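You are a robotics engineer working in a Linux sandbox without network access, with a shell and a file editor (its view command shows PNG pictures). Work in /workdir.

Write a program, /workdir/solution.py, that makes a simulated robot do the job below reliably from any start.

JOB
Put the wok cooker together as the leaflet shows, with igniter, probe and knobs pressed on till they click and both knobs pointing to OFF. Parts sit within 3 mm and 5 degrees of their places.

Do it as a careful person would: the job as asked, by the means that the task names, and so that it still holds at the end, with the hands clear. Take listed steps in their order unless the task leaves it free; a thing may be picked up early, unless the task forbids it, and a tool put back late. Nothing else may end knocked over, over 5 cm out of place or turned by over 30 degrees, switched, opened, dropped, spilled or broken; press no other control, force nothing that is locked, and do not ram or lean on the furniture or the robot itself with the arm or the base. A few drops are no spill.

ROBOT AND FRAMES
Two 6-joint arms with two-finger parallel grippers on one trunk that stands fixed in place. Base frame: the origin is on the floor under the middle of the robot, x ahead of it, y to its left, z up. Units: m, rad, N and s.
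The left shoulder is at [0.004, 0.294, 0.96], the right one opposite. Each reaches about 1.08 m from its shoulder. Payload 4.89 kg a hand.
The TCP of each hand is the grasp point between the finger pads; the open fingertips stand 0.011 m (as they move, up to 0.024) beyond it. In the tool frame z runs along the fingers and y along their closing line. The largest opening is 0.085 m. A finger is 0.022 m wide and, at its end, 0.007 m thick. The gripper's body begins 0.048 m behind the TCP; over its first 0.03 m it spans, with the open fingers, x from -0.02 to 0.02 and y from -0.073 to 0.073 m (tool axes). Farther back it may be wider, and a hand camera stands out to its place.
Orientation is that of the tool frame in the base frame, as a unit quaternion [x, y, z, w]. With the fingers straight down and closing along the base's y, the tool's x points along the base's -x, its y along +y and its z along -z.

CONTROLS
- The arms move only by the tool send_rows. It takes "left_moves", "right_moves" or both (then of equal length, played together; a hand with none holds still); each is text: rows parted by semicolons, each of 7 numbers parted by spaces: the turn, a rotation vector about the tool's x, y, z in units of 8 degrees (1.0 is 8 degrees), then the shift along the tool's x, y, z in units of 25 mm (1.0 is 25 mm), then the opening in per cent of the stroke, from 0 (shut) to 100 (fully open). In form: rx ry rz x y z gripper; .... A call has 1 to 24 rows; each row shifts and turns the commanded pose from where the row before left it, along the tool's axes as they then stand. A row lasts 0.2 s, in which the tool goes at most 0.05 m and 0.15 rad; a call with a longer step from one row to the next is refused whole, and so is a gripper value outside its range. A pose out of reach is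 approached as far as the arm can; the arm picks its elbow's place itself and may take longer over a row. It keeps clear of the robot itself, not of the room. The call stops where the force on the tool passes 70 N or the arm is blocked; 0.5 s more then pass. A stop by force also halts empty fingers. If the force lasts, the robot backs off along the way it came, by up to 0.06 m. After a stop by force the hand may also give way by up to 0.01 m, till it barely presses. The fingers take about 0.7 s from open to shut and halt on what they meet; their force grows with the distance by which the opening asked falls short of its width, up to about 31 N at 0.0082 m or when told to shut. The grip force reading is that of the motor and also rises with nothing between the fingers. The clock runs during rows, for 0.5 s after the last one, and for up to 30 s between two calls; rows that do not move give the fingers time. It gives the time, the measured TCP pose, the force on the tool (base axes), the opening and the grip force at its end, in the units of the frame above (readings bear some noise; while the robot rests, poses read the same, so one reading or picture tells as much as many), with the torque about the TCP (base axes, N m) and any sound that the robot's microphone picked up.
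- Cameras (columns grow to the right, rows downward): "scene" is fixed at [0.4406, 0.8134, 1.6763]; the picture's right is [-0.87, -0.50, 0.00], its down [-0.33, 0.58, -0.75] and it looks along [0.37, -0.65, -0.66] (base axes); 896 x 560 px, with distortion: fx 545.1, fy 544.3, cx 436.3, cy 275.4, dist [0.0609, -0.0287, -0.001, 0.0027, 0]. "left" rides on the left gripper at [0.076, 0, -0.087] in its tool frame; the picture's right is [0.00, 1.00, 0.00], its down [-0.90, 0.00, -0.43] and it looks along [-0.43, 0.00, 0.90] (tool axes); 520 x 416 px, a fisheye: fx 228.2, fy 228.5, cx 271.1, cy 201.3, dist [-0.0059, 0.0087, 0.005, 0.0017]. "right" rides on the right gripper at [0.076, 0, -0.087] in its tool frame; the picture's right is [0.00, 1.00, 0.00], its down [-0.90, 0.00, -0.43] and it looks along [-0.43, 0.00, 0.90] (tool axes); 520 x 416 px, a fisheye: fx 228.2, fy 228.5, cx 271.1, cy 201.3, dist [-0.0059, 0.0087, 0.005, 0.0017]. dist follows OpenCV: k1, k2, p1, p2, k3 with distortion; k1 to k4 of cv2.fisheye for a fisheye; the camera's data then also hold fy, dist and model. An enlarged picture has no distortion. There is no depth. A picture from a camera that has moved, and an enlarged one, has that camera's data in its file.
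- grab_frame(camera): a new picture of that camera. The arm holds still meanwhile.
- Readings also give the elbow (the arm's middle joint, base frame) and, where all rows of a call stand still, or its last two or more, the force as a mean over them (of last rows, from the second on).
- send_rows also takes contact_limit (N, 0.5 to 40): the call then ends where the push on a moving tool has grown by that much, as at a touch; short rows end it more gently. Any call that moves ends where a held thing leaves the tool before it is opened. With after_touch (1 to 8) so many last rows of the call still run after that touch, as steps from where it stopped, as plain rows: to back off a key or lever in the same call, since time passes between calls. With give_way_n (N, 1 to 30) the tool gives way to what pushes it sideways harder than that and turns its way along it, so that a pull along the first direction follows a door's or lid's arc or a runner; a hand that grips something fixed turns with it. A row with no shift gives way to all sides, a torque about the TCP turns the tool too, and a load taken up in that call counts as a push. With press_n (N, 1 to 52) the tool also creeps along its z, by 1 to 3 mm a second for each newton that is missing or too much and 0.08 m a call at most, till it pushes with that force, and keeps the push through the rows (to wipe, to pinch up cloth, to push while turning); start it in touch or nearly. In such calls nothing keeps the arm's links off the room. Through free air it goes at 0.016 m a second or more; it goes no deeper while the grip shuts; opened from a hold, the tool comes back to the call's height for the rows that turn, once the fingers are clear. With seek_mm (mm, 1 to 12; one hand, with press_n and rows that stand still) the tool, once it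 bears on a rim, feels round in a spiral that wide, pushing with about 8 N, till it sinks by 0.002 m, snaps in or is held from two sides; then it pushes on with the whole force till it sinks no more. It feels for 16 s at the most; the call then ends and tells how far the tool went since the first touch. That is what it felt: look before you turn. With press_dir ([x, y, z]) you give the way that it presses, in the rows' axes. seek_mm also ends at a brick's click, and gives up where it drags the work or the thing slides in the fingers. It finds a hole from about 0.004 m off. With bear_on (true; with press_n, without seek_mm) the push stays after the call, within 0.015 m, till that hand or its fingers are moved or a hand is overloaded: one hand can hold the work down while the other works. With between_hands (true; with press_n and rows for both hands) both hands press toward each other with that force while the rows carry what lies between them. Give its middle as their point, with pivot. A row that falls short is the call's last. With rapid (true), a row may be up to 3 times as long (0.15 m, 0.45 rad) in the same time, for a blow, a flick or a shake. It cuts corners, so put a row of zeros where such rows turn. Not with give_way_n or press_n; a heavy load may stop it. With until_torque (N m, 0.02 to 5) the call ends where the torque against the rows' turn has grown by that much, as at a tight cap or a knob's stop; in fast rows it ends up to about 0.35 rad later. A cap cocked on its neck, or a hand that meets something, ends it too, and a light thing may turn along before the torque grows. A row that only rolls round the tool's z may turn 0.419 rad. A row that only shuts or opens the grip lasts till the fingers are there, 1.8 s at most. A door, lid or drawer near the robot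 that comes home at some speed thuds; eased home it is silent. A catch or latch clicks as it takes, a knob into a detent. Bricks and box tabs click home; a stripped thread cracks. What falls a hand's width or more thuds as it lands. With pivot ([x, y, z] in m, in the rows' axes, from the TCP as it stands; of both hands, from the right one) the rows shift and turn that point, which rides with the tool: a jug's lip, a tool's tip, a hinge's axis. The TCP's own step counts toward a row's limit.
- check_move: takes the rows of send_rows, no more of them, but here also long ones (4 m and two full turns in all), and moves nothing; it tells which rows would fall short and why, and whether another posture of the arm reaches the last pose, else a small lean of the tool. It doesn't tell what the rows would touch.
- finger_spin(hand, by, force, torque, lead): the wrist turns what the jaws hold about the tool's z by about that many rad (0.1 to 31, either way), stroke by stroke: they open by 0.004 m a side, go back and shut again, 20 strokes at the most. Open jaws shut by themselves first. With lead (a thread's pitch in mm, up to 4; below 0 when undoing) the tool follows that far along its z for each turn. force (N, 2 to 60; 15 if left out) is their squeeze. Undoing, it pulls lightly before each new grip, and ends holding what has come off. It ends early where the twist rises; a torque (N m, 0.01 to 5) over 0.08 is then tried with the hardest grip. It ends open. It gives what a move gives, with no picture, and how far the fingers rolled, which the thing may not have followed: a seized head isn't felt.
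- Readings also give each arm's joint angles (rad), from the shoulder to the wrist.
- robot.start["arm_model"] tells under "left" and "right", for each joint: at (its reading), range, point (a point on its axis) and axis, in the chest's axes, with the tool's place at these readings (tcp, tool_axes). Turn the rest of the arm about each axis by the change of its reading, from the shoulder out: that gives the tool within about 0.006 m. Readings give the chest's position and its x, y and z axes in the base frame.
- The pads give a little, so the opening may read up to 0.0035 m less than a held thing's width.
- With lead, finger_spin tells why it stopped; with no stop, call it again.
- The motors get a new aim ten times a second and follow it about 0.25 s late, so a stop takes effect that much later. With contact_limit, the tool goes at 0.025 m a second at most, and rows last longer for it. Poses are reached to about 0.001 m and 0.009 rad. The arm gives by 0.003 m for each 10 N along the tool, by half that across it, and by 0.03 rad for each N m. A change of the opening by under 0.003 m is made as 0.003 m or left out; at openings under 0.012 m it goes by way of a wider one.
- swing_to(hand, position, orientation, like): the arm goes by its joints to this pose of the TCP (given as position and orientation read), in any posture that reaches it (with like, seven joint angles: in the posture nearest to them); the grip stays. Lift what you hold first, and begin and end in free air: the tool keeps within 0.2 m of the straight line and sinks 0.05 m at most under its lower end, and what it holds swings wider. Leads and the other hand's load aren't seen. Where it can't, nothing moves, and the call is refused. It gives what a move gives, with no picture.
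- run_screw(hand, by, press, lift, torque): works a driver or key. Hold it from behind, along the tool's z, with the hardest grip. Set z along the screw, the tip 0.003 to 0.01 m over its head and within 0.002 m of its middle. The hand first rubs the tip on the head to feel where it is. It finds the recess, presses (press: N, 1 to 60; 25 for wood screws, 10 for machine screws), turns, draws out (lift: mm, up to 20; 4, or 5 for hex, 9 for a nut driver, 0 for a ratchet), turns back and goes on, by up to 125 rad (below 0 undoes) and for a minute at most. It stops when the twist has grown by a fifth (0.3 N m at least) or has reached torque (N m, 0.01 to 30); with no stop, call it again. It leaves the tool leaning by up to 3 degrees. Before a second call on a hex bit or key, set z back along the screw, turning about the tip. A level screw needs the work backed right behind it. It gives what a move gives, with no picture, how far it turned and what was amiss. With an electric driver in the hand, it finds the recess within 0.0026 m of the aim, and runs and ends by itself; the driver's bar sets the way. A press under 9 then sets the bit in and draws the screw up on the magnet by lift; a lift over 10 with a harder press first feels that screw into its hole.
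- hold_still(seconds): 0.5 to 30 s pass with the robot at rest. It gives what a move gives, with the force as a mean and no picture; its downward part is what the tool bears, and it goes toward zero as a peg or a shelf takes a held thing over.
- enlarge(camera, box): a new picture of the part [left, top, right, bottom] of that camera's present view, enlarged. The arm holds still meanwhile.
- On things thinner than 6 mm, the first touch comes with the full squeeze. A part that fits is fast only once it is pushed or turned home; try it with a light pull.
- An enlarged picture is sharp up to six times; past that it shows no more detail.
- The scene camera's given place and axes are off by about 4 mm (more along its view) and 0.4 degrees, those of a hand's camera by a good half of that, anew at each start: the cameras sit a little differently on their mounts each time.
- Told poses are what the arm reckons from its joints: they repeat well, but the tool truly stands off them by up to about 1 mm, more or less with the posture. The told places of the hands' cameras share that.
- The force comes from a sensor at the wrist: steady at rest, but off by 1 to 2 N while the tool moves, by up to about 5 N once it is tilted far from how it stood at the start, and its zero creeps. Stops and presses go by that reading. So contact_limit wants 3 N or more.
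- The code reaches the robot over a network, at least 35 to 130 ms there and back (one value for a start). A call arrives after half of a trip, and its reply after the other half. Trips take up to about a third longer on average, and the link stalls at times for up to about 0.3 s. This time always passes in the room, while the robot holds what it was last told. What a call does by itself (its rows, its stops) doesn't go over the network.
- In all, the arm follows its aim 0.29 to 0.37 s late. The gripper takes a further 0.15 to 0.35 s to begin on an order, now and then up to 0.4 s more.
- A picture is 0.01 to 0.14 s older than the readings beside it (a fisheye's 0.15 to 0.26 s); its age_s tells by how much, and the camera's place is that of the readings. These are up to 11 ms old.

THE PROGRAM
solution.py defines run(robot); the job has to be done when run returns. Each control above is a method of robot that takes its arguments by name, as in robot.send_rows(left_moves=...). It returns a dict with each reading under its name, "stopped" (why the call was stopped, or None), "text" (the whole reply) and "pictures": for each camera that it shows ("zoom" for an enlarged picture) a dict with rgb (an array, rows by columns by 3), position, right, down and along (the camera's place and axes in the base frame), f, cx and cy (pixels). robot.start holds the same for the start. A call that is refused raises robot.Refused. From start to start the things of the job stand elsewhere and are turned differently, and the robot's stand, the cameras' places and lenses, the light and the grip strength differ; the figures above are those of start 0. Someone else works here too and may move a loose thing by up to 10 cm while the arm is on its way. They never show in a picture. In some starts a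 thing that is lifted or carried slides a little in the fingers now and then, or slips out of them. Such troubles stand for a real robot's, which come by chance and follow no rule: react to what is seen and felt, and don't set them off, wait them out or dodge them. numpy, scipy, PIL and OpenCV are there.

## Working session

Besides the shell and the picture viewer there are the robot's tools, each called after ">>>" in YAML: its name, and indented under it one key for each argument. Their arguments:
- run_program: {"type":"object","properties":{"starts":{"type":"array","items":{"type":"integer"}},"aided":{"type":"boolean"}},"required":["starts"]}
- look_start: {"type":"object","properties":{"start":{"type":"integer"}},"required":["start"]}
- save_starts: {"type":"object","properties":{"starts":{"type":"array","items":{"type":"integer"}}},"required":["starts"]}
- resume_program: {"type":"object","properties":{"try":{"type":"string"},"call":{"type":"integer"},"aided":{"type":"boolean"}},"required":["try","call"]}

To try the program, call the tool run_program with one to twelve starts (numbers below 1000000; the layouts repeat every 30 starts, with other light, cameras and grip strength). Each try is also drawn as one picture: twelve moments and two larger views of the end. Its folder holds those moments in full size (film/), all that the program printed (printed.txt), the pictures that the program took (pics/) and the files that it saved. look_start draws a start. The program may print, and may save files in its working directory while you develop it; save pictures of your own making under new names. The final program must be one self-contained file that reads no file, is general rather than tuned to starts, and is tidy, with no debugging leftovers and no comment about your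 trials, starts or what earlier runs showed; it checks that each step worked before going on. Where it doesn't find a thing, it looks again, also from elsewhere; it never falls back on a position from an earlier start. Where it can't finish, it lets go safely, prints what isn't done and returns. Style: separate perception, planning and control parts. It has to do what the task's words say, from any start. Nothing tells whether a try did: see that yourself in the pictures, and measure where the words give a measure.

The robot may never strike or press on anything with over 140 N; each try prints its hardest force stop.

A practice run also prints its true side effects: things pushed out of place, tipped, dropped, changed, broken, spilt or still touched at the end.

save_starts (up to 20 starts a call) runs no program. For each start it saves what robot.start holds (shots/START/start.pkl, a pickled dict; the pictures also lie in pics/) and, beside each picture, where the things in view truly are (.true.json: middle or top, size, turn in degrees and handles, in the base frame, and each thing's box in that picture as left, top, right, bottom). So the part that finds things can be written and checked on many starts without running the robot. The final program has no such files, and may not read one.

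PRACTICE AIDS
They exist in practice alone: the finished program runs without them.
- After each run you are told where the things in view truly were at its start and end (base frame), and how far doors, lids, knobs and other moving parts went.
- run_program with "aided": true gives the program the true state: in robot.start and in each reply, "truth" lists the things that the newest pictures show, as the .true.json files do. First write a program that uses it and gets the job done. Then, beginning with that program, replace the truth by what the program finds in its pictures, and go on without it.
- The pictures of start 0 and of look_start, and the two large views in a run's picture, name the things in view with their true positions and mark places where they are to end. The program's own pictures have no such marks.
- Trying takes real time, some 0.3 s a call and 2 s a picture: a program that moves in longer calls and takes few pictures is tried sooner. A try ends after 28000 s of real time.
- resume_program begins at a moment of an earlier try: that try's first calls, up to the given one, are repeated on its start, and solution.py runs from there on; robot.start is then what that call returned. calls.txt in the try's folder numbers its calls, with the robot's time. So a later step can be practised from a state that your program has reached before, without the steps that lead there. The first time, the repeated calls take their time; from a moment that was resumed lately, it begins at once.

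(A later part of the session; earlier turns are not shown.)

View /tmp/m.png

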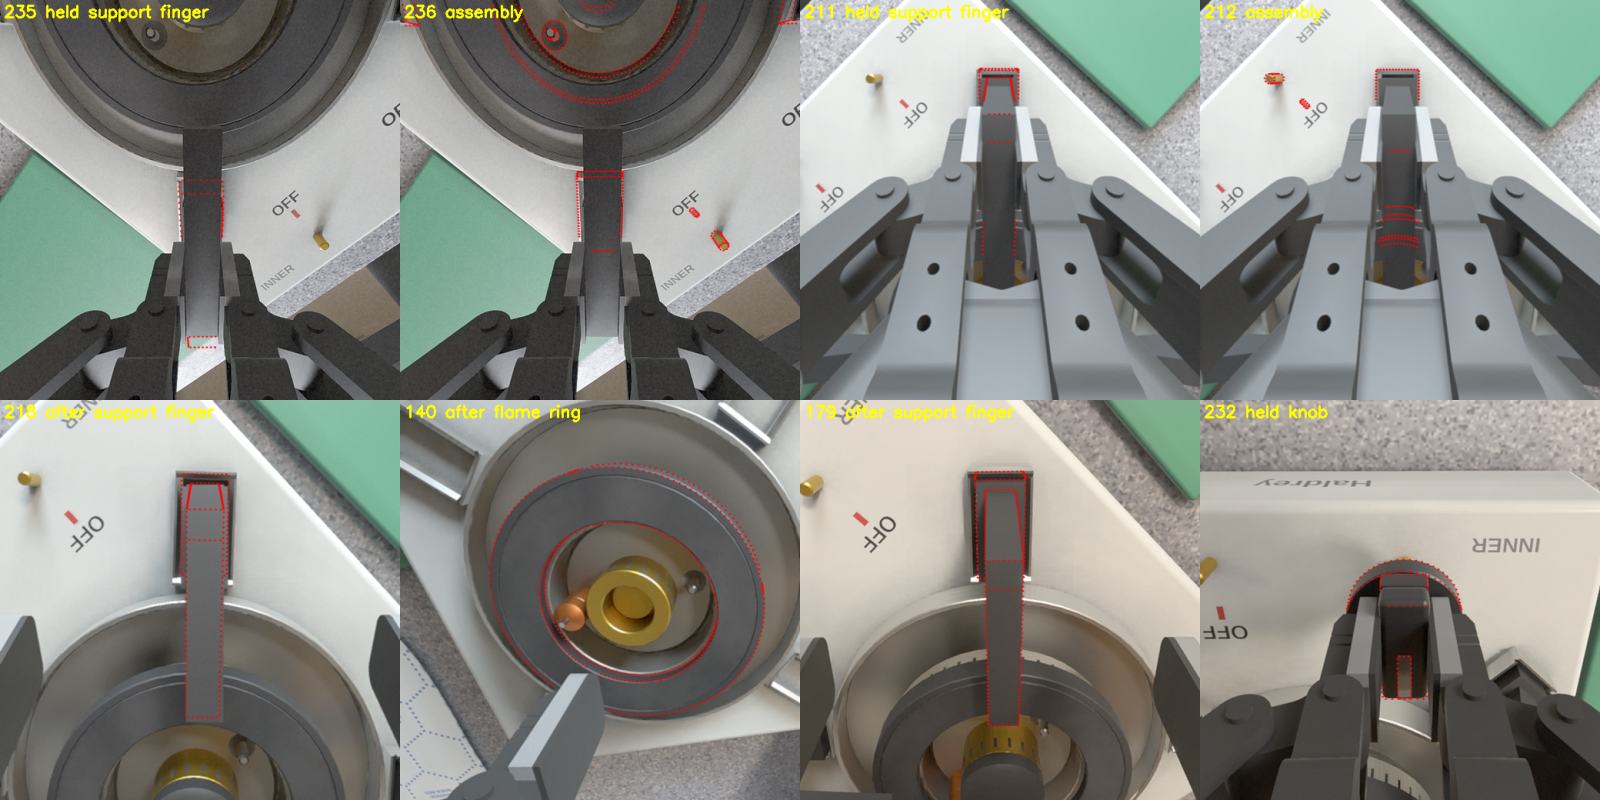

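```bash
cd /workdir; ls; wc -l src/*.py dev/*.py; cat src/00_head.py src/10_geometry.py
```

```text
dev
pics
runs
shots
solution.py
src
start0
    20 src/00_head.py
   328 src/10_geometry.py
   103 src/20_models.py
    45 src/25_colours.py
   124 src/27_kinds.py
   230 src/30_edges.py
   335 src/35_scene.py
    46 src/37_tracking.py
   306 src/40_planning.py
   108 src/50_control.py
   229 src/60_job.py
    68 dev/base0.py
     8 dev/build.py
    38 dev/dims.py
    27 dev/env.py
    19 dev/fit_body.py
    53 dev/hooks.py
    63 dev/joint.py
    13 dev/lg.py
    46 dev/mock.py
    15 dev/mont.py
    26 dev/show.py
    10 dev/stats.py
   110 dev/survey_script.py
    30 dev/t_detect.py
    35 dev/t_diag.py
    13 dev/t_held.py
    18 dev/t_plan.py
    30 dev/truth.py
  2496 total
"""Assemble the wok cooker as its leaflet shows.

Sections: geometry, models, perception, planning, control, and the job itself.
Poses are 4 x 4 matrices in the base frame; lengths are in metres unless a name says mm.
"""
import copy
import itertools
from dataclasses import dataclass
from functools import cached_property, lru_cache

import cv2
import numpy as np
from scipy import ndimage
from scipy.spatial.transform import Rotation

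MM = 0.001
DEG = np.pi / 180
EX, EY, UP = np.eye(3)


# ======================================================================================
# Geometry
# ======================================================================================

def unit(v):
    v = np.asarray(v, float)
    return v / np.maximum(np.linalg.norm(v, axis=-1, keepdims=True), 1e-12)


def pose(rotation=None, position=(0, 0, 0)):
    T = np.eye(4)
    if rotation is not None:
        T[:3, :3] = rotation
    T[:3, 3] = position
    return T


def turn(vector):
    """Rotation matrix (or matrices) of a rotation vector."""
    return Rotation.from_rotvec(vector).as_matrix()


def turn_vector(rotation):
    return Rotation.from_matrix(rotation).as_rotvec()


def turn_onto(a, b):
    """The shortest rotation that takes direction a to direction b."""
    axis = np.cross(a, b)
    if np.linalg.norm(axis) < 1e-9:
        axis = np.cross(a, EX if abs(a[0]) < 0.9 else EY) * 1e-12
    return turn(unit(axis * 1e6) * np.arctan2(np.linalg.norm(axis), np.dot(a, b)))


def inverse(T):
    return np.linalg.inv(T)


def apply(T, points):
    """Points carried by a pose; a stack of poses gives a stack of point sets."""
    if T.ndim == 2:
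        return np.asarray(points) @ T[:3, :3].T + T[:3, 3]
    return points @ T[:, :3, :3].transpose(0, 2, 1) + T[:, None, :3, 3]


def shifted(T, offset):
    T = T.copy()
    T[..., :3, 3] += offset
    return T


def turned_about(T, rotation, point):
    return pose(rotation, point - rotation @ point) @ T


def angle_between(a, b):
    return np.arccos(np.clip(np.sum(unit(a) * unit(b), axis=-1), -1, 1))


def poses_from(rotations, positions):
    poses = np.zeros((len(positions), 4, 4))
    poses[:, :3, :3], poses[:, :3, 3], poses[:, 3, 3] = rotations, positions, 1
    return poses


def pose_steps(poses, lever=0.32):
    """The size of each step along a row of poses: its shift, or its turn times a lever if that is more."""
    shifts = np.linalg.norm(np.diff(poses[:, :3, 3], axis=0), axis=1)
    turns = np.linalg.norm(turn_vector(poses[1:, :3, :3] @ poses[:-1, :3, :3].transpose(0, 2, 1)), axis=1)
    return np.maximum(shifts, lever * turns)


def between(A, B, share):
    return pose(turn(share * turn_vector(B[:3, :3] @ A[:3, :3].T)) @ A[:3, :3], A[:3, 3] + share * (B[:3, 3] - A[:3, 3]))


def lattice(*axes):
    return np.stack(np.meshgrid(*axes, indexing="ij"), -1)


def spaced(low, high, step):
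    return np.linspace(low, high, int(np.ceil((high - low) / step - 1e-6)) + 1)


class Solid:
    """A solid made from a counter-clockwise outline (given in mm) and placed by a frame."""

    CELL, MARGIN = 0.25 * MM, 12 * MM

    def __init__(self, outline, frame=None, drawn=None):
        self.outline = np.array(outline, float) * MM
        self.frame = np.eye(4) if frame is None else frame
        self.drawn = range(len(outline)) if drawn is None else drawn  # corners that show as edges
        self.sides = np.roll(self.outline, -1, 0) - self.outline
        self.normals = unit(self.sides[:, ::-1] * [1, -1])
        before = np.roll(self.sides, 1, 0)
        self.convex = before[:, 0] * self.sides[:, 1] >= before[:, 1] * self.sides[:, 0]

    def open_sides(self):
        return range(len(self.outline))

    @cached_property
    def table(self):
        """Signed distance to the outline on a grid."""
        low, high = self.outline.min(0) - self.MARGIN, self.outline.max(0) + self.MARGIN
        p = lattice(*(np.arange(a, b, self.CELL) for a, b in zip(low, high)))
        distance, inside = np.full(p.shape[:2], np.inf), np.zeros(p.shape[:2], bool)
        for i, (a, side) in enumerate(zip(self.outline, self.sides)):
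            d = p - a
            if i in self.open_sides():
                along = np.clip(d @ side / (side @ side), 0, 1)
                distance = np.minimum(distance, np.linalg.norm(d - along[..., None] * side, axis=-1))
            if side[1]:
                inside ^= ((d[..., 1] < 0) != (d[..., 1] < side[1])) & (d[..., 0] < d[..., 1] * side[0] / side[1])
        return low, np.where(inside, -distance, distance).astype(np.float32)

    def flat_distance(self, u, v):
        low, table = self.table
        u, v = (u - low[0]) / self.CELL, (v - low[1]) / self.CELL
        i, j = np.clip(u, 0, table.shape[0] - 1), np.clip(v, 0, table.shape[1] - 1)
        near = table[(i + 0.5).astype(np.intp), (j + 0.5).astype(np.intp)]
        return near + np.sqrt((u - i) ** 2 + (v - j) ** 2) * (0.9 * self.CELL)

    def placed(self, T):
        moved = copy.copy(self)
        moved.frame = T @ self.frame
        return moved

    def local(self, points):
        return (points - self.frame[:3, 3]) @ self.frame[:3, :3]

    def crossing(self, starts, heading):
        """How far rays run till they enter and till they leave the solid's bounding box."""
        ends = (self.box[:, None] - self.local(starts)) / (heading @ self.frame[:3, :3] + 1e-12)
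        return ends.min(0).max(1), ends.max(0).min(1)


class Lathe(Solid):
    """The outline (r, z) swept round the z axis."""

    @cached_property
    def box(self):
        (_, bottom), (radius, top) = self.outline.min(0), self.outline.max(0)
        return np.array([(-radius, -radius, bottom), (radius, radius, top)])

    def open_sides(self):
        return [i for i, (a, side) in enumerate(zip(self.outline, self.sides)) if a[0] > 0 or side[0]]

    def distance(self, points):
        p = self.local(points)
        return self.flat_distance(np.sqrt(p[..., 0] ** 2 + p[..., 1] ** 2) + 1e-6, p[..., 2])

    @staticmethod
    def swept(rz, angle):
        rz = np.broadcast_to(rz, (len(angle), 2))
        return np.stack([rz[:, 0] * np.cos(angle), rz[:, 0] * np.sin(angle), rz[:, 1]], 1)

    def creases(self, step):
        """Edge samples as (point, tangent, normals of the two faces, convex)."""
        for i in self.drawn:
            if self.outline[i, 0] > 0:
                n = int(np.clip(2 * np.pi * self.outline[i, 0] / step, 8, 160))
                a = (np.arange(n) + 0.5) * 2 * np.pi / n
                yield (self.swept(self.outline[i], a), self.swept([1, 0], a + np.pi / 2),
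                       self.swept(self.normals[i - 1], a), self.swept(self.normals[i], a), self.convex[i])

    def limbs(self, eye, step):
        """Samples of the lines where the round sides turn away from the eye."""
        e = self.local(eye)
        for i, (a, side, n) in enumerate(zip(self.outline, self.sides, self.normals)):
            length = np.linalg.norm(side)
            if n[0] < 0.3 or length < 2.5 * MM or i not in self.drawn:
                continue
            c = (n[0] * a[0] - n[1] * (e[2] - a[1])) / (n[0] * np.hypot(e[0], e[1]) + 1e-9)
            if abs(c) < 1:
                count = int(length / step) + 1
                rz = np.tile(a + side * ((np.arange(count) + 0.5) / count)[:, None], (2, 1))
                angle = np.arctan2(e[1], e[0]) + np.repeat([-1, 1], count) * np.arccos(c)
                yield self.swept(rz, angle), self.swept(side / length, angle), self.swept(n, angle)

    def skin(self, step):
        for i in self.open_sides():
            a, side = self.outline[i], self.sides[i]
            for t in spaced(0, 1, step / np.linalg.norm(side))[:-1]:
                rz = a + t * side
                angle = spaced(0, 2 * np.pi, step / max(rz[0], 1e-4))[:-1]
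                yield self.swept(rz, angle)


class Prism(Solid):
    """The outline (x, z) drawn out along y to a thickness (in mm)."""

    def __init__(self, outline, thickness, frame=None, drawn=None):
        super().__init__(outline, frame, drawn)
        self.half = thickness * MM / 2
        self.box = np.insert([self.outline.min(0), self.outline.max(0)], 1, [-self.half, self.half], axis=1)

    def distance(self, points):
        p = self.local(points)
        a, b = self.flat_distance(p[..., 0], p[..., 2]), np.abs(p[..., 1]) - self.half
        return np.minimum(np.maximum(a, b), 0) + np.sqrt(np.maximum(a, 0) ** 2 + np.maximum(b, 0) ** 2)

    @staticmethod
    def lifted(xz, y, count):
        xz = np.broadcast_to(xz, (count, 2))
        return np.stack([xz[:, 0], np.broadcast_to(y, count), xz[:, 1]], 1)

    def creases(self, step):
        for i in self.drawn:
            a, side = self.outline[i], self.sides[i]
            n = int(2 * self.half / step) + 1
            t = (np.arange(n) + 0.5) / n
            yield (self.lifted(a, (2 * t - 1) * self.half, n), np.tile(EY, (n, 1)),
                   self.lifted(self.normals[i - 1], 0, n), self.lifted(self.normals[i], 0, n), self.convex[i])
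            if (i + 1) % len(self.outline) in self.drawn:
                n = int(np.linalg.norm(side) / step) + 1
                t = (np.arange(n) + 0.5) / n
                for sign in (-1, 1):
                    yield (self.lifted(a + t[:, None] * side, sign * self.half, n), self.lifted(unit(side), 0, n),
                           self.lifted(self.normals[i], 0, n), np.tile(sign * EY, (n, 1)), True)

    def limbs(self, eye, step):
        return ()

    def skin(self, step):
        rim = np.vstack([a + side * spaced(0, 1, step / np.linalg.norm(side))[:-1, None]
                         for a, side in zip(self.outline, self.sides)])
        for y in spaced(-self.half, self.half, step):
            yield self.lifted(rim, y, len(rim))
        face = lattice(*(spaced(a, b, step) for a, b in zip(self.outline.min(0), self.outline.max(0)))).reshape(-1, 2)
        face = face[self.flat_distance(*face.T) < -step / 3]
        for y in (-self.half, self.half):
            yield self.lifted(face, y, len(face))


def block(x0, x1, width, z0, z1, frame=None, drawn=None):
    return Prism([(x0, z0), (x1, z0), (x1, z1), (x0, z1)], width, frame, drawn)


def line_mark(corners, normal=UP, closed=True):
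    """A mark on a surface, as straight pieces (from, to, surface normal) between corners given in mm."""
    corners = np.array(corners, float) * MM
    pieces = list(zip(corners, np.roll(corners, -1, 0)))
    return [(a, b, np.array(normal, float)) for a, b in (pieces if closed else pieces[:-1])]


def bar_mark(x0, x1, y, width, z):
    return line_mark([(x0, y - width / 2, z), (x1, y - width / 2, z), (x1, y + width / 2, z), (x0, y + width / 2, z)])


def round_mark(x, y, z, radius):
    return line_mark([(x + radius * np.cos(a), y + radius * np.sin(a), z) for a in np.arange(24) * 15 * DEG])


class Shape:
    """A union of solids with marks on it."""

    def __init__(self, solids, marks=()):
        self.solids, self.marks = solids, list(marks)
        self._creases, self._skins = {}, {}

    def distance(self, points):
        return np.minimum.reduce([solid.distance(points) for solid in self.solids])

    def skin(self, step):
        """Points spread over the surface."""
        if step not in self._skins:
            points = np.vstack([apply(s.frame, p) for s in self.solids for p in s.skin(step)])
            self._skins[step] = points[self.distance(points) > -0.6 * MM]
        return self._skins[step]

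    @cached_property
    def bounds(self):
        points = self.skin(8 * MM)
        return points.min(0), points.max(0)

    @cached_property
    def middle(self):
        return (self.bounds[0] + self.bounds[1]) / 2

    @cached_property
    def radius(self):
        return np.linalg.norm(self.skin(8 * MM) - self.middle, axis=1).max()

    def creases(self, step):
        if step not in self._creases:
            rows = []
            for s in self.solids:
                R = s.frame[:3, :3].T
                rows += [(apply(s.frame, p), t @ R, a @ R, b @ R, np.full(len(p), convex))
                         for p, t, a, b, convex in s.creases(step)]
            for a, b, normal in self.marks:
                n = int(np.linalg.norm(b - a) / step) + 1
                normals = np.tile(normal, (n, 1))
                rows.append((a + (b - a) * ((np.arange(n) + 0.5) / n)[:, None], np.tile(unit(b - a), (n, 1)),
                             normals, normals, np.full(n, False)))
            self._creases[step] = [np.concatenate(column) for column in zip(*rows)]
        return self._creases[step]

    def edges(self, eye, step):
        """Edge samples for an eye: points, tangents, outward directions, which face it, which are its contour."""
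        points, tangents, a, b, convex = self.creases(step)
        sight = unit(eye - points)
        front_a, front_b = np.sum(a * sight, 1) > 0.03, np.sum(b * sight, 1) > 0.03
        rows = [(points, tangents, unit(a + b), np.where(convex, front_a | front_b, front_a & front_b),
                 convex & (front_a != front_b))]
        for s in self.solids:
            R = s.frame[:3, :3].T
            rows += [(apply(s.frame, p), t @ R, n @ R, np.full(len(p), True), np.full(len(p), True))
                     for p, t, n in s.limbs(eye, step)]
        return [np.concatenate(column) for column in zip(*rows)]

    def blocks(self, starts, end):
        """Which of the straight paths from starts to the end run into the shape."""
        heading, length = unit(end - starts), np.linalg.norm(end - starts, axis=1)
        hit = np.zeros(len(starts), bool)
        for solid in self.solids:
            t, limit = solid.crossing(starts, heading)
            t, limit = np.maximum(t, 0), np.minimum(limit, length)
            live = np.flatnonzero((t < limit) & ~hit)
            while len(live):
                d = solid.distance(starts[live] + heading[live] * t[live, None])
                hit[live] = d < 0
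                t[live] += np.maximum(d, 1.5 * MM)
                live = live[(d >= 0) & (t[live] < limit[live])]
        return hit
```

```bash
cd /workdir; cat src/20_models.py src/25_colours.py src/27_kinds.py
```

```text
# ======================================================================================
# Models: the gripper, the cooker and its parts (outlines in mm)
# ======================================================================================

STROKE = 85.3 * MM
DOWN = np.diag([-1.0, 1.0, -1.0])  # fingers straight down, camera towards the robot


def fingertip(opening):
    """How far the fingertips stand beyond the TCP; they swing on parallel links."""
    return np.sqrt((57.15 * MM) ** 2 - (opening / 2 - 6 * MM) ** 2) - 32.75 * MM


def finger_corners(opening):
    """Convex pieces, as corners in the tool frame, that hide things from the hand's own camera."""
    h, tip = opening / 2 / MM, fingertip(opening) / MM
    pieces = [lattice([-20, 20], [-26, 26], [-75, -50])]
    for side in (-1, 1):
        knuckle = lattice([-17, 17], [side * (h + 2), side * (h + 34)], [tip - 57, tip - 38])
        pieces += [lattice([-11, 11], [side * h, side * (h + 6.5)], [tip - 38, tip - 1]),
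                   lattice([-8, 8], [side * h, side * (h + 13)], [tip - 43, tip - 7]),
                   np.vstack([knuckle, lattice([-20, 20], [side * 5, side * 75], [-80, -75])])]
    return [piece.reshape(-1, 3) * MM for piece in pieces]


@lru_cache(None)
def hand_spheres(opening):
    """Spheres (x, y, z, radius, clearance wished for) in the tool frame that cover the gripper and its camera."""
    h, tip = opening / 2 / MM, fingertip(opening) / MM
    groups = [([0], [-20, 0, 20], [-68, -90], [21], [8]),
              ([0], [0], [-112, -140, -170, -200], [42], [15]),
              ([-45], [-8, 8], [-95, -112], [16], [12]),
              ([78], [-8, 8], [-98], [23], [12]),
              ([52], [0], [-115], [18], [12])]
    for side in (-1, 1):
        pad = [side * (h + 3.25)]
        groups += [([-2.5, 2.5], pad, [tip - 3.25], [3.25], [3]),
                   ([-6.9, 6.9], pad, [tip - 4.1], [3.25], [3]),
                   ([-7.75, 0, 7.75], pad, tip - np.arange(8.5, 37, 5.2), [3.25], [3]),
                   ([-2.5, 2.5], [side * (h + 6.7)], tip - np.arange(13, 40, 8), [6], [3]),
                   ([-8, 8], [side * (h + 10), side * (h + 24)], [tip - 48], [9.5], [5]),
                   ([-9, 9], [side * (h / 2 + 11), side * (0.7 * h + 32)], [tip / 2 - 61], [11], [6]),
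                   ([-8, 8], [side * (0.4 * h + 44)], [-86], [13], [8])]
    return np.vstack([lattice(*group).reshape(-1, 5) for group in groups]) * MM


class Wire(Shape):
    """Marks alone."""
    middle, radius = np.zeros(3), 0.05


def open_hand_sights():
    """Edges of the open gripper that its camera always sees, in the tool frame."""
    marks = []
    for s in (-1, 1):
        lines = [[(11, 44.13, 3), (11, 44.13, -26.17), (11, 49.23, -26.17), (11, 49.23, 3)],
                 [(11, 44.13, -26.17), (7, 44.13, -26.17)], [(-11, 42.63, -25), (-11, 42.63, 1)],
                 [(4, 42.63, 11.25), (-3, 42.63, 11.25)],
                 [(9, 1, -49.42), (9, 8, -47.53), (9, 15.7, -47.53), (9, 15.7, -50.5)]]
        for line in lines:
            marks += line_mark(np.array(line) * (1, s, 1), unit((1, 0, -1)), closed=False)
    return Wire([], marks)


def on_cooker(x=0.0, y=0.0, z=0.0, yaw=0.0):
    """A pose in the cooker's frame (mm, degrees): origin on its top under the burner, x away from the knobs."""
    return pose(turn(UP * yaw * DEG), np.array([x, y, z]) * MM)


COOKER_HEIGHT = 60 * MM
PIN_Y, STEP_Z, STEM_X, STEM_Y, SOCKET_R = 28.5, 18.2, -152.1, 40.2, 116.2
SOCKET_YAWS = (45, -45, 135, -135)


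def cooker_shape():
    solids = [block(-178, 121, 249, -60, 0, drawn=[]),
              Lathe([(0, 0), (50, 0), (50, 11.2), (48, 13.2), (37.5, 13.2), (37.5, STEP_Z - 2), (35.5, STEP_Z),
                     (11, STEP_Z), (11, 28.7), (9.5, 30.2), (0, 30.2)])]
    marks = []
    for s in (-1, 1):
        solids += [Lathe([(0, STEP_Z), (2.1, STEP_Z), (2.1, 29.7), (1.4, 30.4), (0, 30.4)],
                         on_cooker(0, s * PIN_Y), drawn=[1, 2]),
                   Lathe([(0, 0), (3, 0), (3, 14.8), (2.1, 15.7), (0, 15.7)],
                         on_cooker(STEM_X, s * STEM_Y), drawn=[1, 2])]
        marks += round_mark(0, s * PIN_Y, STEP_Z, 6) + bar_mark(-131.4, -124.4, s * STEM_Y, 3, 0.2)
    solids += [block(SOCKET_R - 25.6, SOCKET_R + 25.6, 27.1, 0, 10.5, on_cooker(yaw=yaw)) for yaw in SOCKET_YAWS]
    return Shape(solids, marks)


COOKER = cooker_shape()
PLUG = Shape([Lathe([(2.2, 0), (7, 0), (7, 19.7), (2.7, 22.8), (1.2, 22.8), (1.2, 27.7), (0, 27.7), (0, 13), (2.2, 13)],
                    drawn=range(6))])
BOWL = Shape([Lathe([(50.8, 0), (86, 0), (86, 15.7), (82.9, 15.7), (82.9, 5.5), (50.8, 2.2)])])
BRASS_CROWN = Shape([Lathe([(11.6, 0), (19, 0), (19, 21.6), (11.6, 21.6)])])
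GREY_CROWN = Shape([Lathe([(38.2, 0), (57, 0), (57, 19.6), (38.2, 19.6)])])
CAP = Shape([Lathe([(0, 0), (11, 0), (11, 6.8), (19.5, 6.8), (19.5, 13.8), (10, 15.7), (0, 16)], drawn=[1, 3, 4])])
RING = Shape([Lathe([(58, 0), (61.4, 0), (61.4, 11.6), (40, 11.6), (40, 6.3), (58, 6.3)], drawn=[1, 2, 3, 4])])
SUPPORT = Shape([block(-22, 22, 20, 0, 13.5),
                 Prism([(-18, 13.5), (12, 13.5), (18, 45.5), (66, 48.5), (66, 54.5), (0, 63.6), (-10, 63.6)], 12)])
KNOB = Shape([Lathe([(0, 0), (19, 0), (19, 7.5), (0, 7.5)]), block(-17.7, 17.7, 13.7, 7.5, 23.8)],
             bar_mark(0, 17.2, 0, 4, 24.1))


# ======================================================================================
# Perception: colours
# ======================================================================================

def ramp(value, low, high):
    return np.clip((value - low) / (high - low), 0, 1)


def lead(view, a, b):
    """By what share colour channel a leads channel b."""
    first, second = view.smooth[..., a], view.smooth[..., b]
    return (first - second) / (first + second + 20)


def green(view):
    return ramp(lead(view, 1, 0), 0.10, 0.18) * ramp(lead(view, 1, 2), 0.0, 0.05)


def copper(view):
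    over_blue = lead(view, 0, 2)
    return ramp(over_blue, 0.1, 0.22) * ramp(lead(view, 0, 1) / over_blue.clip(0.05), 0.22, 0.32)


def brass(view):
    return ramp(lead(view, 1, 2), 0.15, 0.28) * ramp(lead(view, 1, 0), 0.2, 0.12) * ramp(lead(view, 0, 1), 0.22, 0.16)


def pale(view):
    return ramp(view.smooth.min(2) / view.smooth.max(2).clip(1), 0.6, 0.75) * ramp(view.smooth.min(2), 50, 90)


def white(view):
    value = view.smooth.min(2)
    around = view.surroundings(value, cv2.MORPH_OPEN, 0.035)
    return ramp(value / min(view.level, 165), 0.75, 1.3) * (0.3 + 0.7 * ramp(value / (around + 10), 1.05, 1.45))


def black(view):
    value = view.smooth.max(2)
    around = view.surroundings(value, cv2.MORPH_CLOSE, 0.07)
    dark = ramp(value / view.level, 1.05, 0.65) * (0.55 + 0.45 * ramp(value / (around + 1), 0.9, 0.5))
    dark *= ramp(lead(view, 1, 0), 0.18, 0.1) * ramp(lead(view, 0, 2), 0.2, 0.1)
    return view.surroundings(dark, cv2.MORPH_CLOSE, 0.0075)


# ======================================================================================
# Models: how each kind of part looks, rests, is gripped and is seated
# ======================================================================================

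PAD_CORNER, PAD_FLAT = 5 * MM, 6 * MM  # the radius of a pad's end corners; half the flat between them
LEANS = (0, 12, -12, 24, -24, 36, -36, 48, -48, 60, -60)


@dataclass
class Grip:
    tool: np.ndarray  # the tool's pose in the part's frame
    width: float
    cost: float


def grip_at(point, approach, closing, width, cost, across=0.0, behind=PAD_CORNER):
    """Both ways round of a grip that has a given place of the pad (across it, behind its tip) at a point."""
    for side in (1, -1):
        R = np.column_stack([side * np.cross(closing, approach), side * closing, approach])
        offset = np.array([side * across, 0, fingertip(width) - behind])
        yield Grip(pose(R, point - R @ offset), width, cost)


def corner_grips(point, closing, width, lowest, leans, cost=0.0):
    """Grips from above, leaning about the closing line, whose lower pad corner reaches down to a height (mm)."""
    for lean in np.array(leans) * DEG:
        approach = turn(closing * lean) @ -UP
        across = PAD_FLAT * np.clip(1.5 * np.sin(lean), -1, 1)
        height = lowest * MM + PAD_CORNER + (PAD_FLAT - abs(across)) * abs(np.sin(lean))
        yield from grip_at(np.append(np.array(point) * MM, height), approach, closing, width * MM,
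                           cost + 0.5 * lean ** 2, across)


def wall_grips(inner, outer, top, lowest):
    """Grips on a ring's wall (mm), with the share of the pads that lies below its top centred on it."""
    a = np.linspace(0, np.pi, 30)
    outline = np.column_stack([PAD_CORNER * np.cos(a) + PAD_FLAT * np.sign(np.cos(a)), PAD_CORNER * np.sin(a)])
    outline = np.vstack([outline, lattice([-0.011, 0.011], spaced(-0.03, 0, 0.5 * MM)).reshape(-1, 2)])
    for lean in np.array(LEANS[:7]) * DEG:
        approach = turn(EY * lean) @ -UP
        pad = outline @ [np.cross(EY, approach), approach]
        height = lowest * MM - pad[:, 2].min()
        engaged = pad[pad[:, 2] + height < top * MM, 0]
        face = np.sqrt((inner * MM) ** 2 - (np.ptp(engaged) / 2) ** 2)
        point = np.array([-(engaged.min() + engaged.max()) / 2, (face + outer * MM) / 2, height])
        yield from grip_at(point, approach, EY, outer * MM - face, 0.7 * lean ** 2)


def plug_grips():
    """Across the sleeve, mostly slanting between side and tip, so that one grip serves it lying and standing."""
    for slant in np.array([-45, -30, -15, 0, 15, 25, 35, 45, 55]) * DEG:
        corner = np.array([0.3, 0, min(7.5 + 12 * np.cos(slant), 17) if slant > 0 else 5]) * MM
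        approach = -np.cos(slant) * EX - np.sin(slant) * UP
        yield from grip_at(corner, approach, EY, 14 * MM, 0.3, PAD_FLAT if slant > 0 else -PAD_FLAT)
    yield from corner_grips((0, 0), EY, 14, 5, (0, 15, 30))


def support_grips():
    """On the blade, above the foot or along the arm; for one that lies on its side, across the foot."""
    for lean in np.arange(-75, 76, 12.5) * DEG:
        yield from grip_at(np.array([4, 0, 46]) * MM, turn(EY * lean) @ -UP, EY, 12 * MM, 0.5 * lean ** 2, 0, 12 * MM)
    for lean in np.array([25, 37.5, 50, 62.5]) * DEG:
        yield from grip_at(np.array([32, 0, 53]) * MM, turn(EY * lean) @ -UP, EY, 12 * MM, 1 + 0.5 * lean ** 2, 0, 7 * MM)
    for lean in (-75, -60, -45, 45, 60, 75):
        yield from corner_grips((0, -2 * np.sign(lean)), EX, 44, 2, [lean], 1.0)


@dataclass(eq=False)
class Kind:
    name: str
    shape: Shape
    colour: object   # its likeness function; None for bare steel, which is found by its edges alone
    rests: tuple     # attitudes in which it may lie, as rotation vectors in degrees
    grips: list
    round: bool = True
    spots: tuple = ()  # (colour, points in mm) that tell it from similar things


def knob_grips():
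    for lowest, cost in ((9.5, 0), (14, 0.6)):
        yield from corner_grips((0, 0), EY, 13.7, lowest, LEANS, cost)
    yield from corner_grips((0, 0), EX, 35.4, 11, LEANS, 0.5)


def across_grips(width, lowest):
    """Across a round part; the shallower grips serve where the deep ones lack room."""
    return [grip for k, low in enumerate(lowest) for grip in corner_grips((0, 0), EY, width, low, LEANS, 0.7 * k)]


UPRIGHT, ON_SIDE = (0, 0, 0), (0, 90, 0)
IGNITER = Kind("igniter", PLUG, white, (ON_SIDE, UPRIGHT), list(plug_grips()))
PROBE = Kind("flame probe", PLUG, copper, (ON_SIDE, UPRIGHT), list(plug_grips()))
DRIP_BOWL = Kind("drip bowl", BOWL, None, (UPRIGHT,), list(wall_grips(82.9, 86, 15.7, 6.8)))
SMALL_CROWN = Kind("brass crown", BRASS_CROWN, brass, (UPRIGHT, (0, 30, 0), ON_SIDE), across_grips(38, (7, 13)))
LARGE_CROWN = Kind("grey crown", GREY_CROWN, None, (UPRIGHT,), list(wall_grips(38.2, 57, 19.6, 8)))
FLAME_CAP = Kind("flame cap", CAP, black, (UPRIGHT, (0, 28, 0)), across_grips(39, (5.5, 8)))
FLAME_RING = Kind("flame ring", RING, black, (UPRIGHT,), list(wall_grips(40, 61.4, 11.6, 5.5)))
FINGER = Kind("support finger", SUPPORT, black, (UPRIGHT, (0, 48, 0), (93, 0, 0), (-93, 0, 0), (0, -103, 0)),
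              list(support_grips()), round=False)
GAS_KNOB = Kind("knob", KNOB, black, (UPRIGHT, (30, 0, 0), (-30, 0, 0), (0, 30, 0), (0, -30, 0)), list(knob_grips()),
                round=False, spots=((white, [(x, 0, 24) for x in (2, 6, 10, 15)]),))


@dataclass(eq=False)
class Seat:
    kind: Kind
    place: np.ndarray  # the part's pose in the cooker's frame
    entry: float       # over how many mm it is guided on its way down
    clicks: bool = False
    host: Kind = None  # the part that bears it, if the cooker itself does not
    drop: float = 0.0  # by how many mm the fingers may meet the host before the part does


LEAFLET = (
    [Seat(IGNITER, on_cooker(0, PIN_Y, STEP_Z), 12.2, True), Seat(PROBE, on_cooker(0, -PIN_Y, STEP_Z), 12.2, True)],
    [Seat(DRIP_BOWL, on_cooker(z=1), 12.2)],
    [Seat(SMALL_CROWN, on_cooker(z=STEP_Z), 12), Seat(LARGE_CROWN, on_cooker(z=13.2), 5)],
    [Seat(FLAME_CAP, on_cooker(z=33), 6.8, host=SMALL_CROWN, drop=1),
     Seat(FLAME_RING, on_cooker(z=26.8), 6, host=LARGE_CROWN, drop=3)],
    [Seat(FINGER, on_cooker(yaw=yaw) @ on_cooker(SOCKET_R, 0, 1.2, 180), 9.3) for yaw in SOCKET_YAWS],
    [Seat(GAS_KNOB, on_cooker(STEM_X, side * STEM_Y, 1), 14.7, True) for side in (1, -1)],
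)
```

```bash
cd /workdir; cat src/30_edges.py src/37_tracking.py
```

```text
# ======================================================================================
# Perception: pictures and edge fitting
# ======================================================================================

def camera_pose(picture):
    axes = np.column_stack([picture["right"], picture["down"], picture["along"]])
    return pose(Rotation.from_matrix(axes).as_matrix(), picture["position"])


class View:
    """An undistorted picture with its camera's pose and the things that hide part of it."""

    def __init__(self, picture, camera, hand=None, distance=0.2):
        self.rgb = picture["rgb"]
        self.f, self.centre = picture["f"], np.array([picture["cx"], picture["cy"]], float)
        self.size = np.array(self.rgb.shape[1::-1])
        self.camera = camera
        self.hand = hand  # (tool pose, opening) of the gripper in the picture
        self.distance = distance  # to what is looked at
        self.maps = {}

    @property
    def eye(self):
        return self.camera[:3, 3]

    @cached_property
    def smooth(self):
        return cv2.GaussianBlur(self.rgb.astype(np.float32), (0, 0), 0.7)

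    @cached_property
    def level(self):
        """The picture's usual brightness."""
        return np.percentile(self.smooth.max(2), 60)

    def surroundings(self, image, operation, width):
        """The image with all that is narrower than width (m) closed or opened away."""
        size = int(np.clip(width * self.f / self.distance, 5, 301)) | 1
        return cv2.morphologyEx(cv2.medianBlur(image, 3), operation, np.ones((size, size), np.uint8))

    def likeness(self, colour, slack=0.0):
        """How much each pixel, or the best one within slack (m) of it, has the colour."""
        if (colour, slack) not in self.maps:
            size = int(2 * slack * self.f / self.distance) | 1
            self.maps[colour, slack] = (cv2.dilate(self.likeness(colour), np.ones((size, size), np.uint8)) * self.clear
                                        if slack else colour(self).astype(np.float32))
        return self.maps[colour, slack]

    def cells(self, points):
        """Rows and columns of the pixels nearest to the points."""
        index = np.clip(self.project(points)[0] + 0.5, 0, self.size - 1).astype(np.intp)
        return index[..., 1], index[..., 0]

    def edge_field(self, blur):
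        """Edge strength as a complex number whose angle is twice that of the gradient; blur is in metres."""
        if blur not in self.maps:
            image = np.log(self.smooth + 20)
            doubled = np.mean((cv2.Sobel(image, -1, 1, 0) + 1j * cv2.Sobel(image, -1, 0, 1)) ** 2, 2)
            doubled *= self.clear / (np.abs(doubled) + 0.15)
            sigma = max(blur * self.f / self.distance, 0.8)
            field = cv2.GaussianBlur(np.dstack([doubled.real, doubled.imag]).astype(np.float32), (0, 0), sigma)
            self.maps[blur] = field.view(np.complex64)[..., 0] * np.float32(np.hypot(1, sigma / 1.5))
        return self.maps[blur]

    def project(self, points):
        p = (points - self.eye) @ self.camera[:3, :3]
        depth = np.maximum(p[..., 2], 1e-3)
        return p[..., :2] * (self.f / depth)[..., None] + self.centre, depth

    @cached_property
    def clear(self):
        """1 where the gripper does not stand in the picture."""
        mask = np.ones(self.rgb.shape[:2], np.uint8)
        if self.hand is not None:
            tool, opening = self.hand
            for corners in finger_corners(opening):
                pixels = np.clip(self.project(apply(tool, corners))[0], -4000, 4000)
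                cv2.fillConvexPoly(mask, cv2.convexHull(np.int32(pixels.round())), 0)
        mask[[0, -1]], mask[:, [0, -1]] = 0, 0
        return cv2.erode(mask, np.ones((5, 5), np.uint8))

    def shows(self, pixels):
        index = np.clip(pixels + 0.5, 0, self.size - 1).astype(np.intp)
        return self.clear[index[..., 1], index[..., 0]] > 0

    @staticmethod
    def sample(image, pixels):
        """Bilinear samples of an image at pixels of any leading shape."""
        rows = np.float32(pixels.reshape(len(pixels), -1, 2))
        values = cv2.remap(image, rows, None, cv2.INTER_LINEAR, borderMode=cv2.BORDER_REPLICATE)
        return values.reshape(pixels.shape[:-1] + image.shape[2:])


@dataclass
class Traces:
    """A model's edge samples in one view, each with the likeliest picture edges across it."""
    index: np.ndarray      # which of the model's samples
    points: np.ndarray     # base frame
    normals: np.ndarray    # in the picture, pointing off the model
    gain: np.ndarray       # pixels along the normal per metre of movement of the point
    scale: np.ndarray      # pixels per metre
    contour: np.ndarray
    offsets: np.ndarray    # pixels from the sample to each candidate edge
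    strengths: np.ndarray  # 0 to 1


def visible_edges(shape, T, view, step, blockers=()):
    """The model's edge samples that the view shows: index, points, tangents, outward directions, contour flags."""
    eye = apply(inverse(T), view.eye)
    points, tangents, outward, facing, contour = shape.edges(eye, step)
    index = np.flatnonzero(facing & view.shows(view.project(apply(T, points))[0]))
    starts = points[index] + outward[index] * 0.5 * MM + unit(eye - points[index]) * 0.5 * MM
    index = index[~shape.blocks(starts, eye)]
    for other, place in blockers:
        starts = apply(inverse(place) @ T, points[index] + unit(eye - points[index]) * 2.5 * MM)
        index = index[~other.blocks(starts, apply(inverse(place), view.eye))]
    R = T[:3, :3].T
    return index, apply(T, points[index]), tangents[index] @ R, outward[index] @ R, contour[index]


def trace_edges(shape, T, view, step, reach, blockers=(), colour=None):
    """Look for picture edges within reach (m) across the model's edges; a contour must leave the colour."""
    index, points, tangents, outward, contour = visible_edges(shape, T, view, step, blockers)
    if len(index) < 4:
        return None
    pixels, depth = view.project(points)
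    along = unit(view.project(points + tangents * 1e-4)[0] - pixels)
    normals = along[:, ::-1] * [1, -1]
    normals *= np.where(np.sum(normals * (view.project(points + outward * 1e-4)[0] - pixels), 1) < 0, -1, 1)[:, None]
    scale = view.f / depth
    in_camera = np.column_stack([normals, -np.sum(normals * (pixels - view.centre), 1) / view.f])
    gain = in_camera @ view.camera[:3, :3].T * scale[:, None]

    span = int(np.clip(reach * np.median(scale), 3, 60)) + 3
    across = np.arange(-span, span + 1)
    length = np.linspace(-1, 1, 5) * np.clip(0.4 * step * np.median(scale), 1.5, 4)
    grid = (pixels[:, None, None] + across[:, None, None] * normals[:, None, None]
            + length[:, None] * along[:, None, None])
    profile = view.sample(view.smooth, grid).mean(2)
    slope = np.linalg.norm(profile[:, 2:] - profile[:, :-2], axis=2)
    level = ndimage.uniform_filter1d(profile.mean(2), 5, axis=1)[:, 2:-2]
    before, here, after = slope[:, :-2], slope[:, 1:-1], slope[:, 2:]
    contrast = here / (level + 25)
    strength = np.where((here >= before) & (here > after), contrast ** 2 / (contrast ** 2 + 0.13 ** 2), 0)
    strength *= view.shows(grid[:, 2:-2, 2])
    if colour is not None:
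        likeness = view.sample(view.likeness(colour), grid).mean(2)
        drop = likeness[:, :-4] - likeness[:, 4:]
        strength *= np.where(contour[:, None], np.clip(0.35 + 2 * drop, 0.1, 1), 0.6)
    place = across[2:-2] + 0.5 * (before - after) / np.minimum(before - 2 * here + after, -1e-6)
    best = np.argsort(-strength * np.exp(-0.5 * (across[2:-2] / span) ** 2), axis=1)[:, :4]
    return Traces(index, points, normals, gain, scale, contour,
                  np.clip(np.take_along_axis(place, best, 1), -span, span), np.take_along_axis(strength, best, 1))


def solve_traces(jacobian, offsets, strengths, widths, information, prior_offset):
    """Robust least squares for the parameter step that brings the samples onto picture edges."""
    step = np.zeros(jacobian.shape[1])
    for width in widths:
        residual = offsets - (jacobian @ step)[:, None]
        weight = strengths * np.exp(-0.5 * (residual / width[:, None]) ** 2)
        weight /= weight.sum(1, keepdims=True) + 0.15
        weight /= (3 * width[:, None]) ** 2
        normal = (jacobian.T * weight.sum(1)) @ jacobian + information
        step = np.linalg.solve(normal, jacobian.T @ np.sum(weight * offsets, 1) + information @ prior_offset)
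    return step


@dataclass
class Fit:
    pose: np.ndarray
    support: float   # share of the visible model edges that lie on picture edges
    contour: float   # the same for its contour alone
    count: int


def fit_pose(shape, T, views, reaches, spread, prior=None, axes=np.eye(3), about=None, blockers=(), colour=None,
             density=90):
    """Refine a pose so that the shape's edges lie on the pictures' edges.

    reaches are the search widths of the rounds. spread gives the standard deviations (m, rad) of the prior pose,
    each one number or three along the axes, at the point about (the shape's middle if left out). Each view may
    slide a little, as arm poses are not exact.
    """
    prior, about = T if prior is None else prior, shape.middle if about is None else about
    step = round(float(np.clip(2 * np.pi * shape.radius / density, 1.2 * MM, 8 * MM)), 4)
    deviations = np.concatenate([np.broadcast_to(s, 3) for s in spread])
    slide_deviation = 0.45 * MM if len(views) > 1 else 1e-7
    information = np.diag(np.concatenate([deviations, np.full(2 * len(views), slide_deviation)]) ** -2.0)
    slides = np.zeros(2 * len(views))
    result = Fit(T, 0.0, 0.0, 0)
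    for reach in reaches:
        middle = apply(T, about)
        rows = []
        for k, view in enumerate(views):
            traces = trace_edges(shape, T, view, step, reach, blockers, colour)
            if traces is not None:
                jacobian = np.zeros((len(traces.index), len(information)))
                jacobian[:, :3] = traces.gain @ axes
                jacobian[:, 3:6] = np.cross(traces.points - middle, traces.gain) @ axes
                jacobian[:, 6 + 2 * k:8 + 2 * k] = traces.normals * traces.scale[:, None]
                rows.append((jacobian, traces.offsets - (jacobian[:, 6:] @ slides)[:, None], traces.strengths,
                             traces.scale, traces.contour))
        if not rows:
            return Fit(T, 0.0, 0.0, 0)
        jacobian, offsets, strengths, scale, contour = (np.concatenate(column) for column in zip(*rows))
        widths = [np.maximum(reach * scale * share, 0.6) for share in (0.6, 0.6, 0.45, 0.35, 0.25, 0.2, 0.15, 0.15)]
        to_prior = np.concatenate([(apply(prior, about) - middle) @ axes,
                                   turn_vector(prior[:3, :3] @ T[:3, :3].T) @ axes, -slides])
        change = solve_traces(jacobian, offsets, strengths, widths, information, to_prior)
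        T = shifted(turned_about(T, turn(axes @ change[3:6]), middle), axes @ change[:3])
        slides += change[6:]
        miss = (offsets - (jacobian @ change)[:, None]) / np.maximum(0.3 * MM * scale, 0.8)[:, None]
        agreement = np.max(strengths * np.exp(-0.5 * miss ** 2), axis=1)
        result = Fit(T, agreement.mean(), agreement[contour].mean() if contour.any() else 0.0, len(agreement))
    return result


def calibrate_mount(picture, told_mount):
    """The camera's true pose on its hand, from a picture of the open fingers; None if they cannot be made out."""
    sights, view = open_hand_sights(), View(picture, told_mount)

    def fit_from(T, reaches):
        return fit_pose(sights, T, [view], np.array(reaches) * MM, (4 * MM, 0.005), np.eye(4), density=240)

    rough = [fit_from(pose(None, np.array(offset) * MM), (4, 2.5, 1.2))
             for offset in itertools.product((-4, 0, 4), (-2.5, 2.5), (-4, 0, 4))]
    best = fit_from(max(rough, key=lambda fit: fit.support).pose, (1, 0.7, 0.5))
    return inverse(best.pose) @ told_mount if best.support > 0.6 else None


def nearest_equivalent(kind, T, like):
    """The pose T, for a round part spun about its axis to come nearest to another pose."""
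    return pose(turn_onto(like[:3, 2], T[:3, 2]) @ like[:3, :3], T[:3, 3]) if kind.round else T


def refit_resting(scene, part, views):
    """Fit a part that is expected to rest about where it was last seen."""
    axis = abs(part.pose[2, 2])
    lean = 0.01 if axis > 0.995 or part.kind.shape is PLUG and axis < 0.1 else 0.05
    spread = ((6 * MM, 6 * MM, 0.7 * MM), (lean, lean, 0.15))
    fits = [fit_part(part.kind, shifted(part.pose, np.array(offset) * MM), views, scene, (3, 2, 1.2, 0.8), spread,
                     [part], prior=part.pose, density=140)
            for offset in ((0, 0, 0), (3, 0, 0), (-3, 0, 0), (0, 3, 0), (0, -3, 0))]
    return max(fits, key=lambda fit: fit.contour + fit.support)


def fit_held(kind, held, view):
    """Fit a part in the hand, where it may have slid between the pads; held is its expected pose in the tool frame."""
    tool, opening = view.hand
    pads = np.array([0, 0, fingertip(opening) - PAD_CORNER])
    sag = 0.06 if kind.shape.radius > 0.055 and kind.round else 0.02

    def fit_from(x, z, swing, slide):
        start = tool @ shifted(turned_about(held, turn(EY * swing * DEG), pads), np.array([x, 0, z]) * MM)
        return fit_pose(kind.shape, start, [view], np.array([3, 2, 1.2, 0.7]) * MM, ((slide, 0.4 * MM, slide), (sag, 0.12, 0.02)),
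                        axes=tool[:3, :3], colour=kind.colour, density=140, about=apply(inverse(held), pads))

    def quality(fit):
        return fit.contour + fit.support

    near = max((fit_from(x, 0, swing, 1.5 * MM) for x, swing in ((0, 0), (0, 5), (0, -5), (2, 0), (-2, 0))), key=quality)
    far = max((fit_from(*start, 3 * MM) for start in itertools.product((-6, 0, 6), (0, 6), (-20, -10, 10, 20))), key=quality)
    return far if quality(far) > quality(near) + 0.15 else near


def fit_assembly(scene, view, blockers=()):
    """Fit the cooker together with the parts seated on it."""
    solids, marks = list(COOKER.solids), COOKER.marks
    for part in scene.parts:
        if part.seat:
            solids += [solid.placed(part.seat.place) for solid in part.kind.shape.solids]
    spread = ((3 * MM, 3 * MM, 0.7 * MM), (0.003, 0.003, 0.008))
    return fit_pose(Shape(solids, marks), scene.cooker, [view], np.array([4, 2.5, 1.5, 0.8]) * MM, spread,
                    blockers=blockers, density=500)
```

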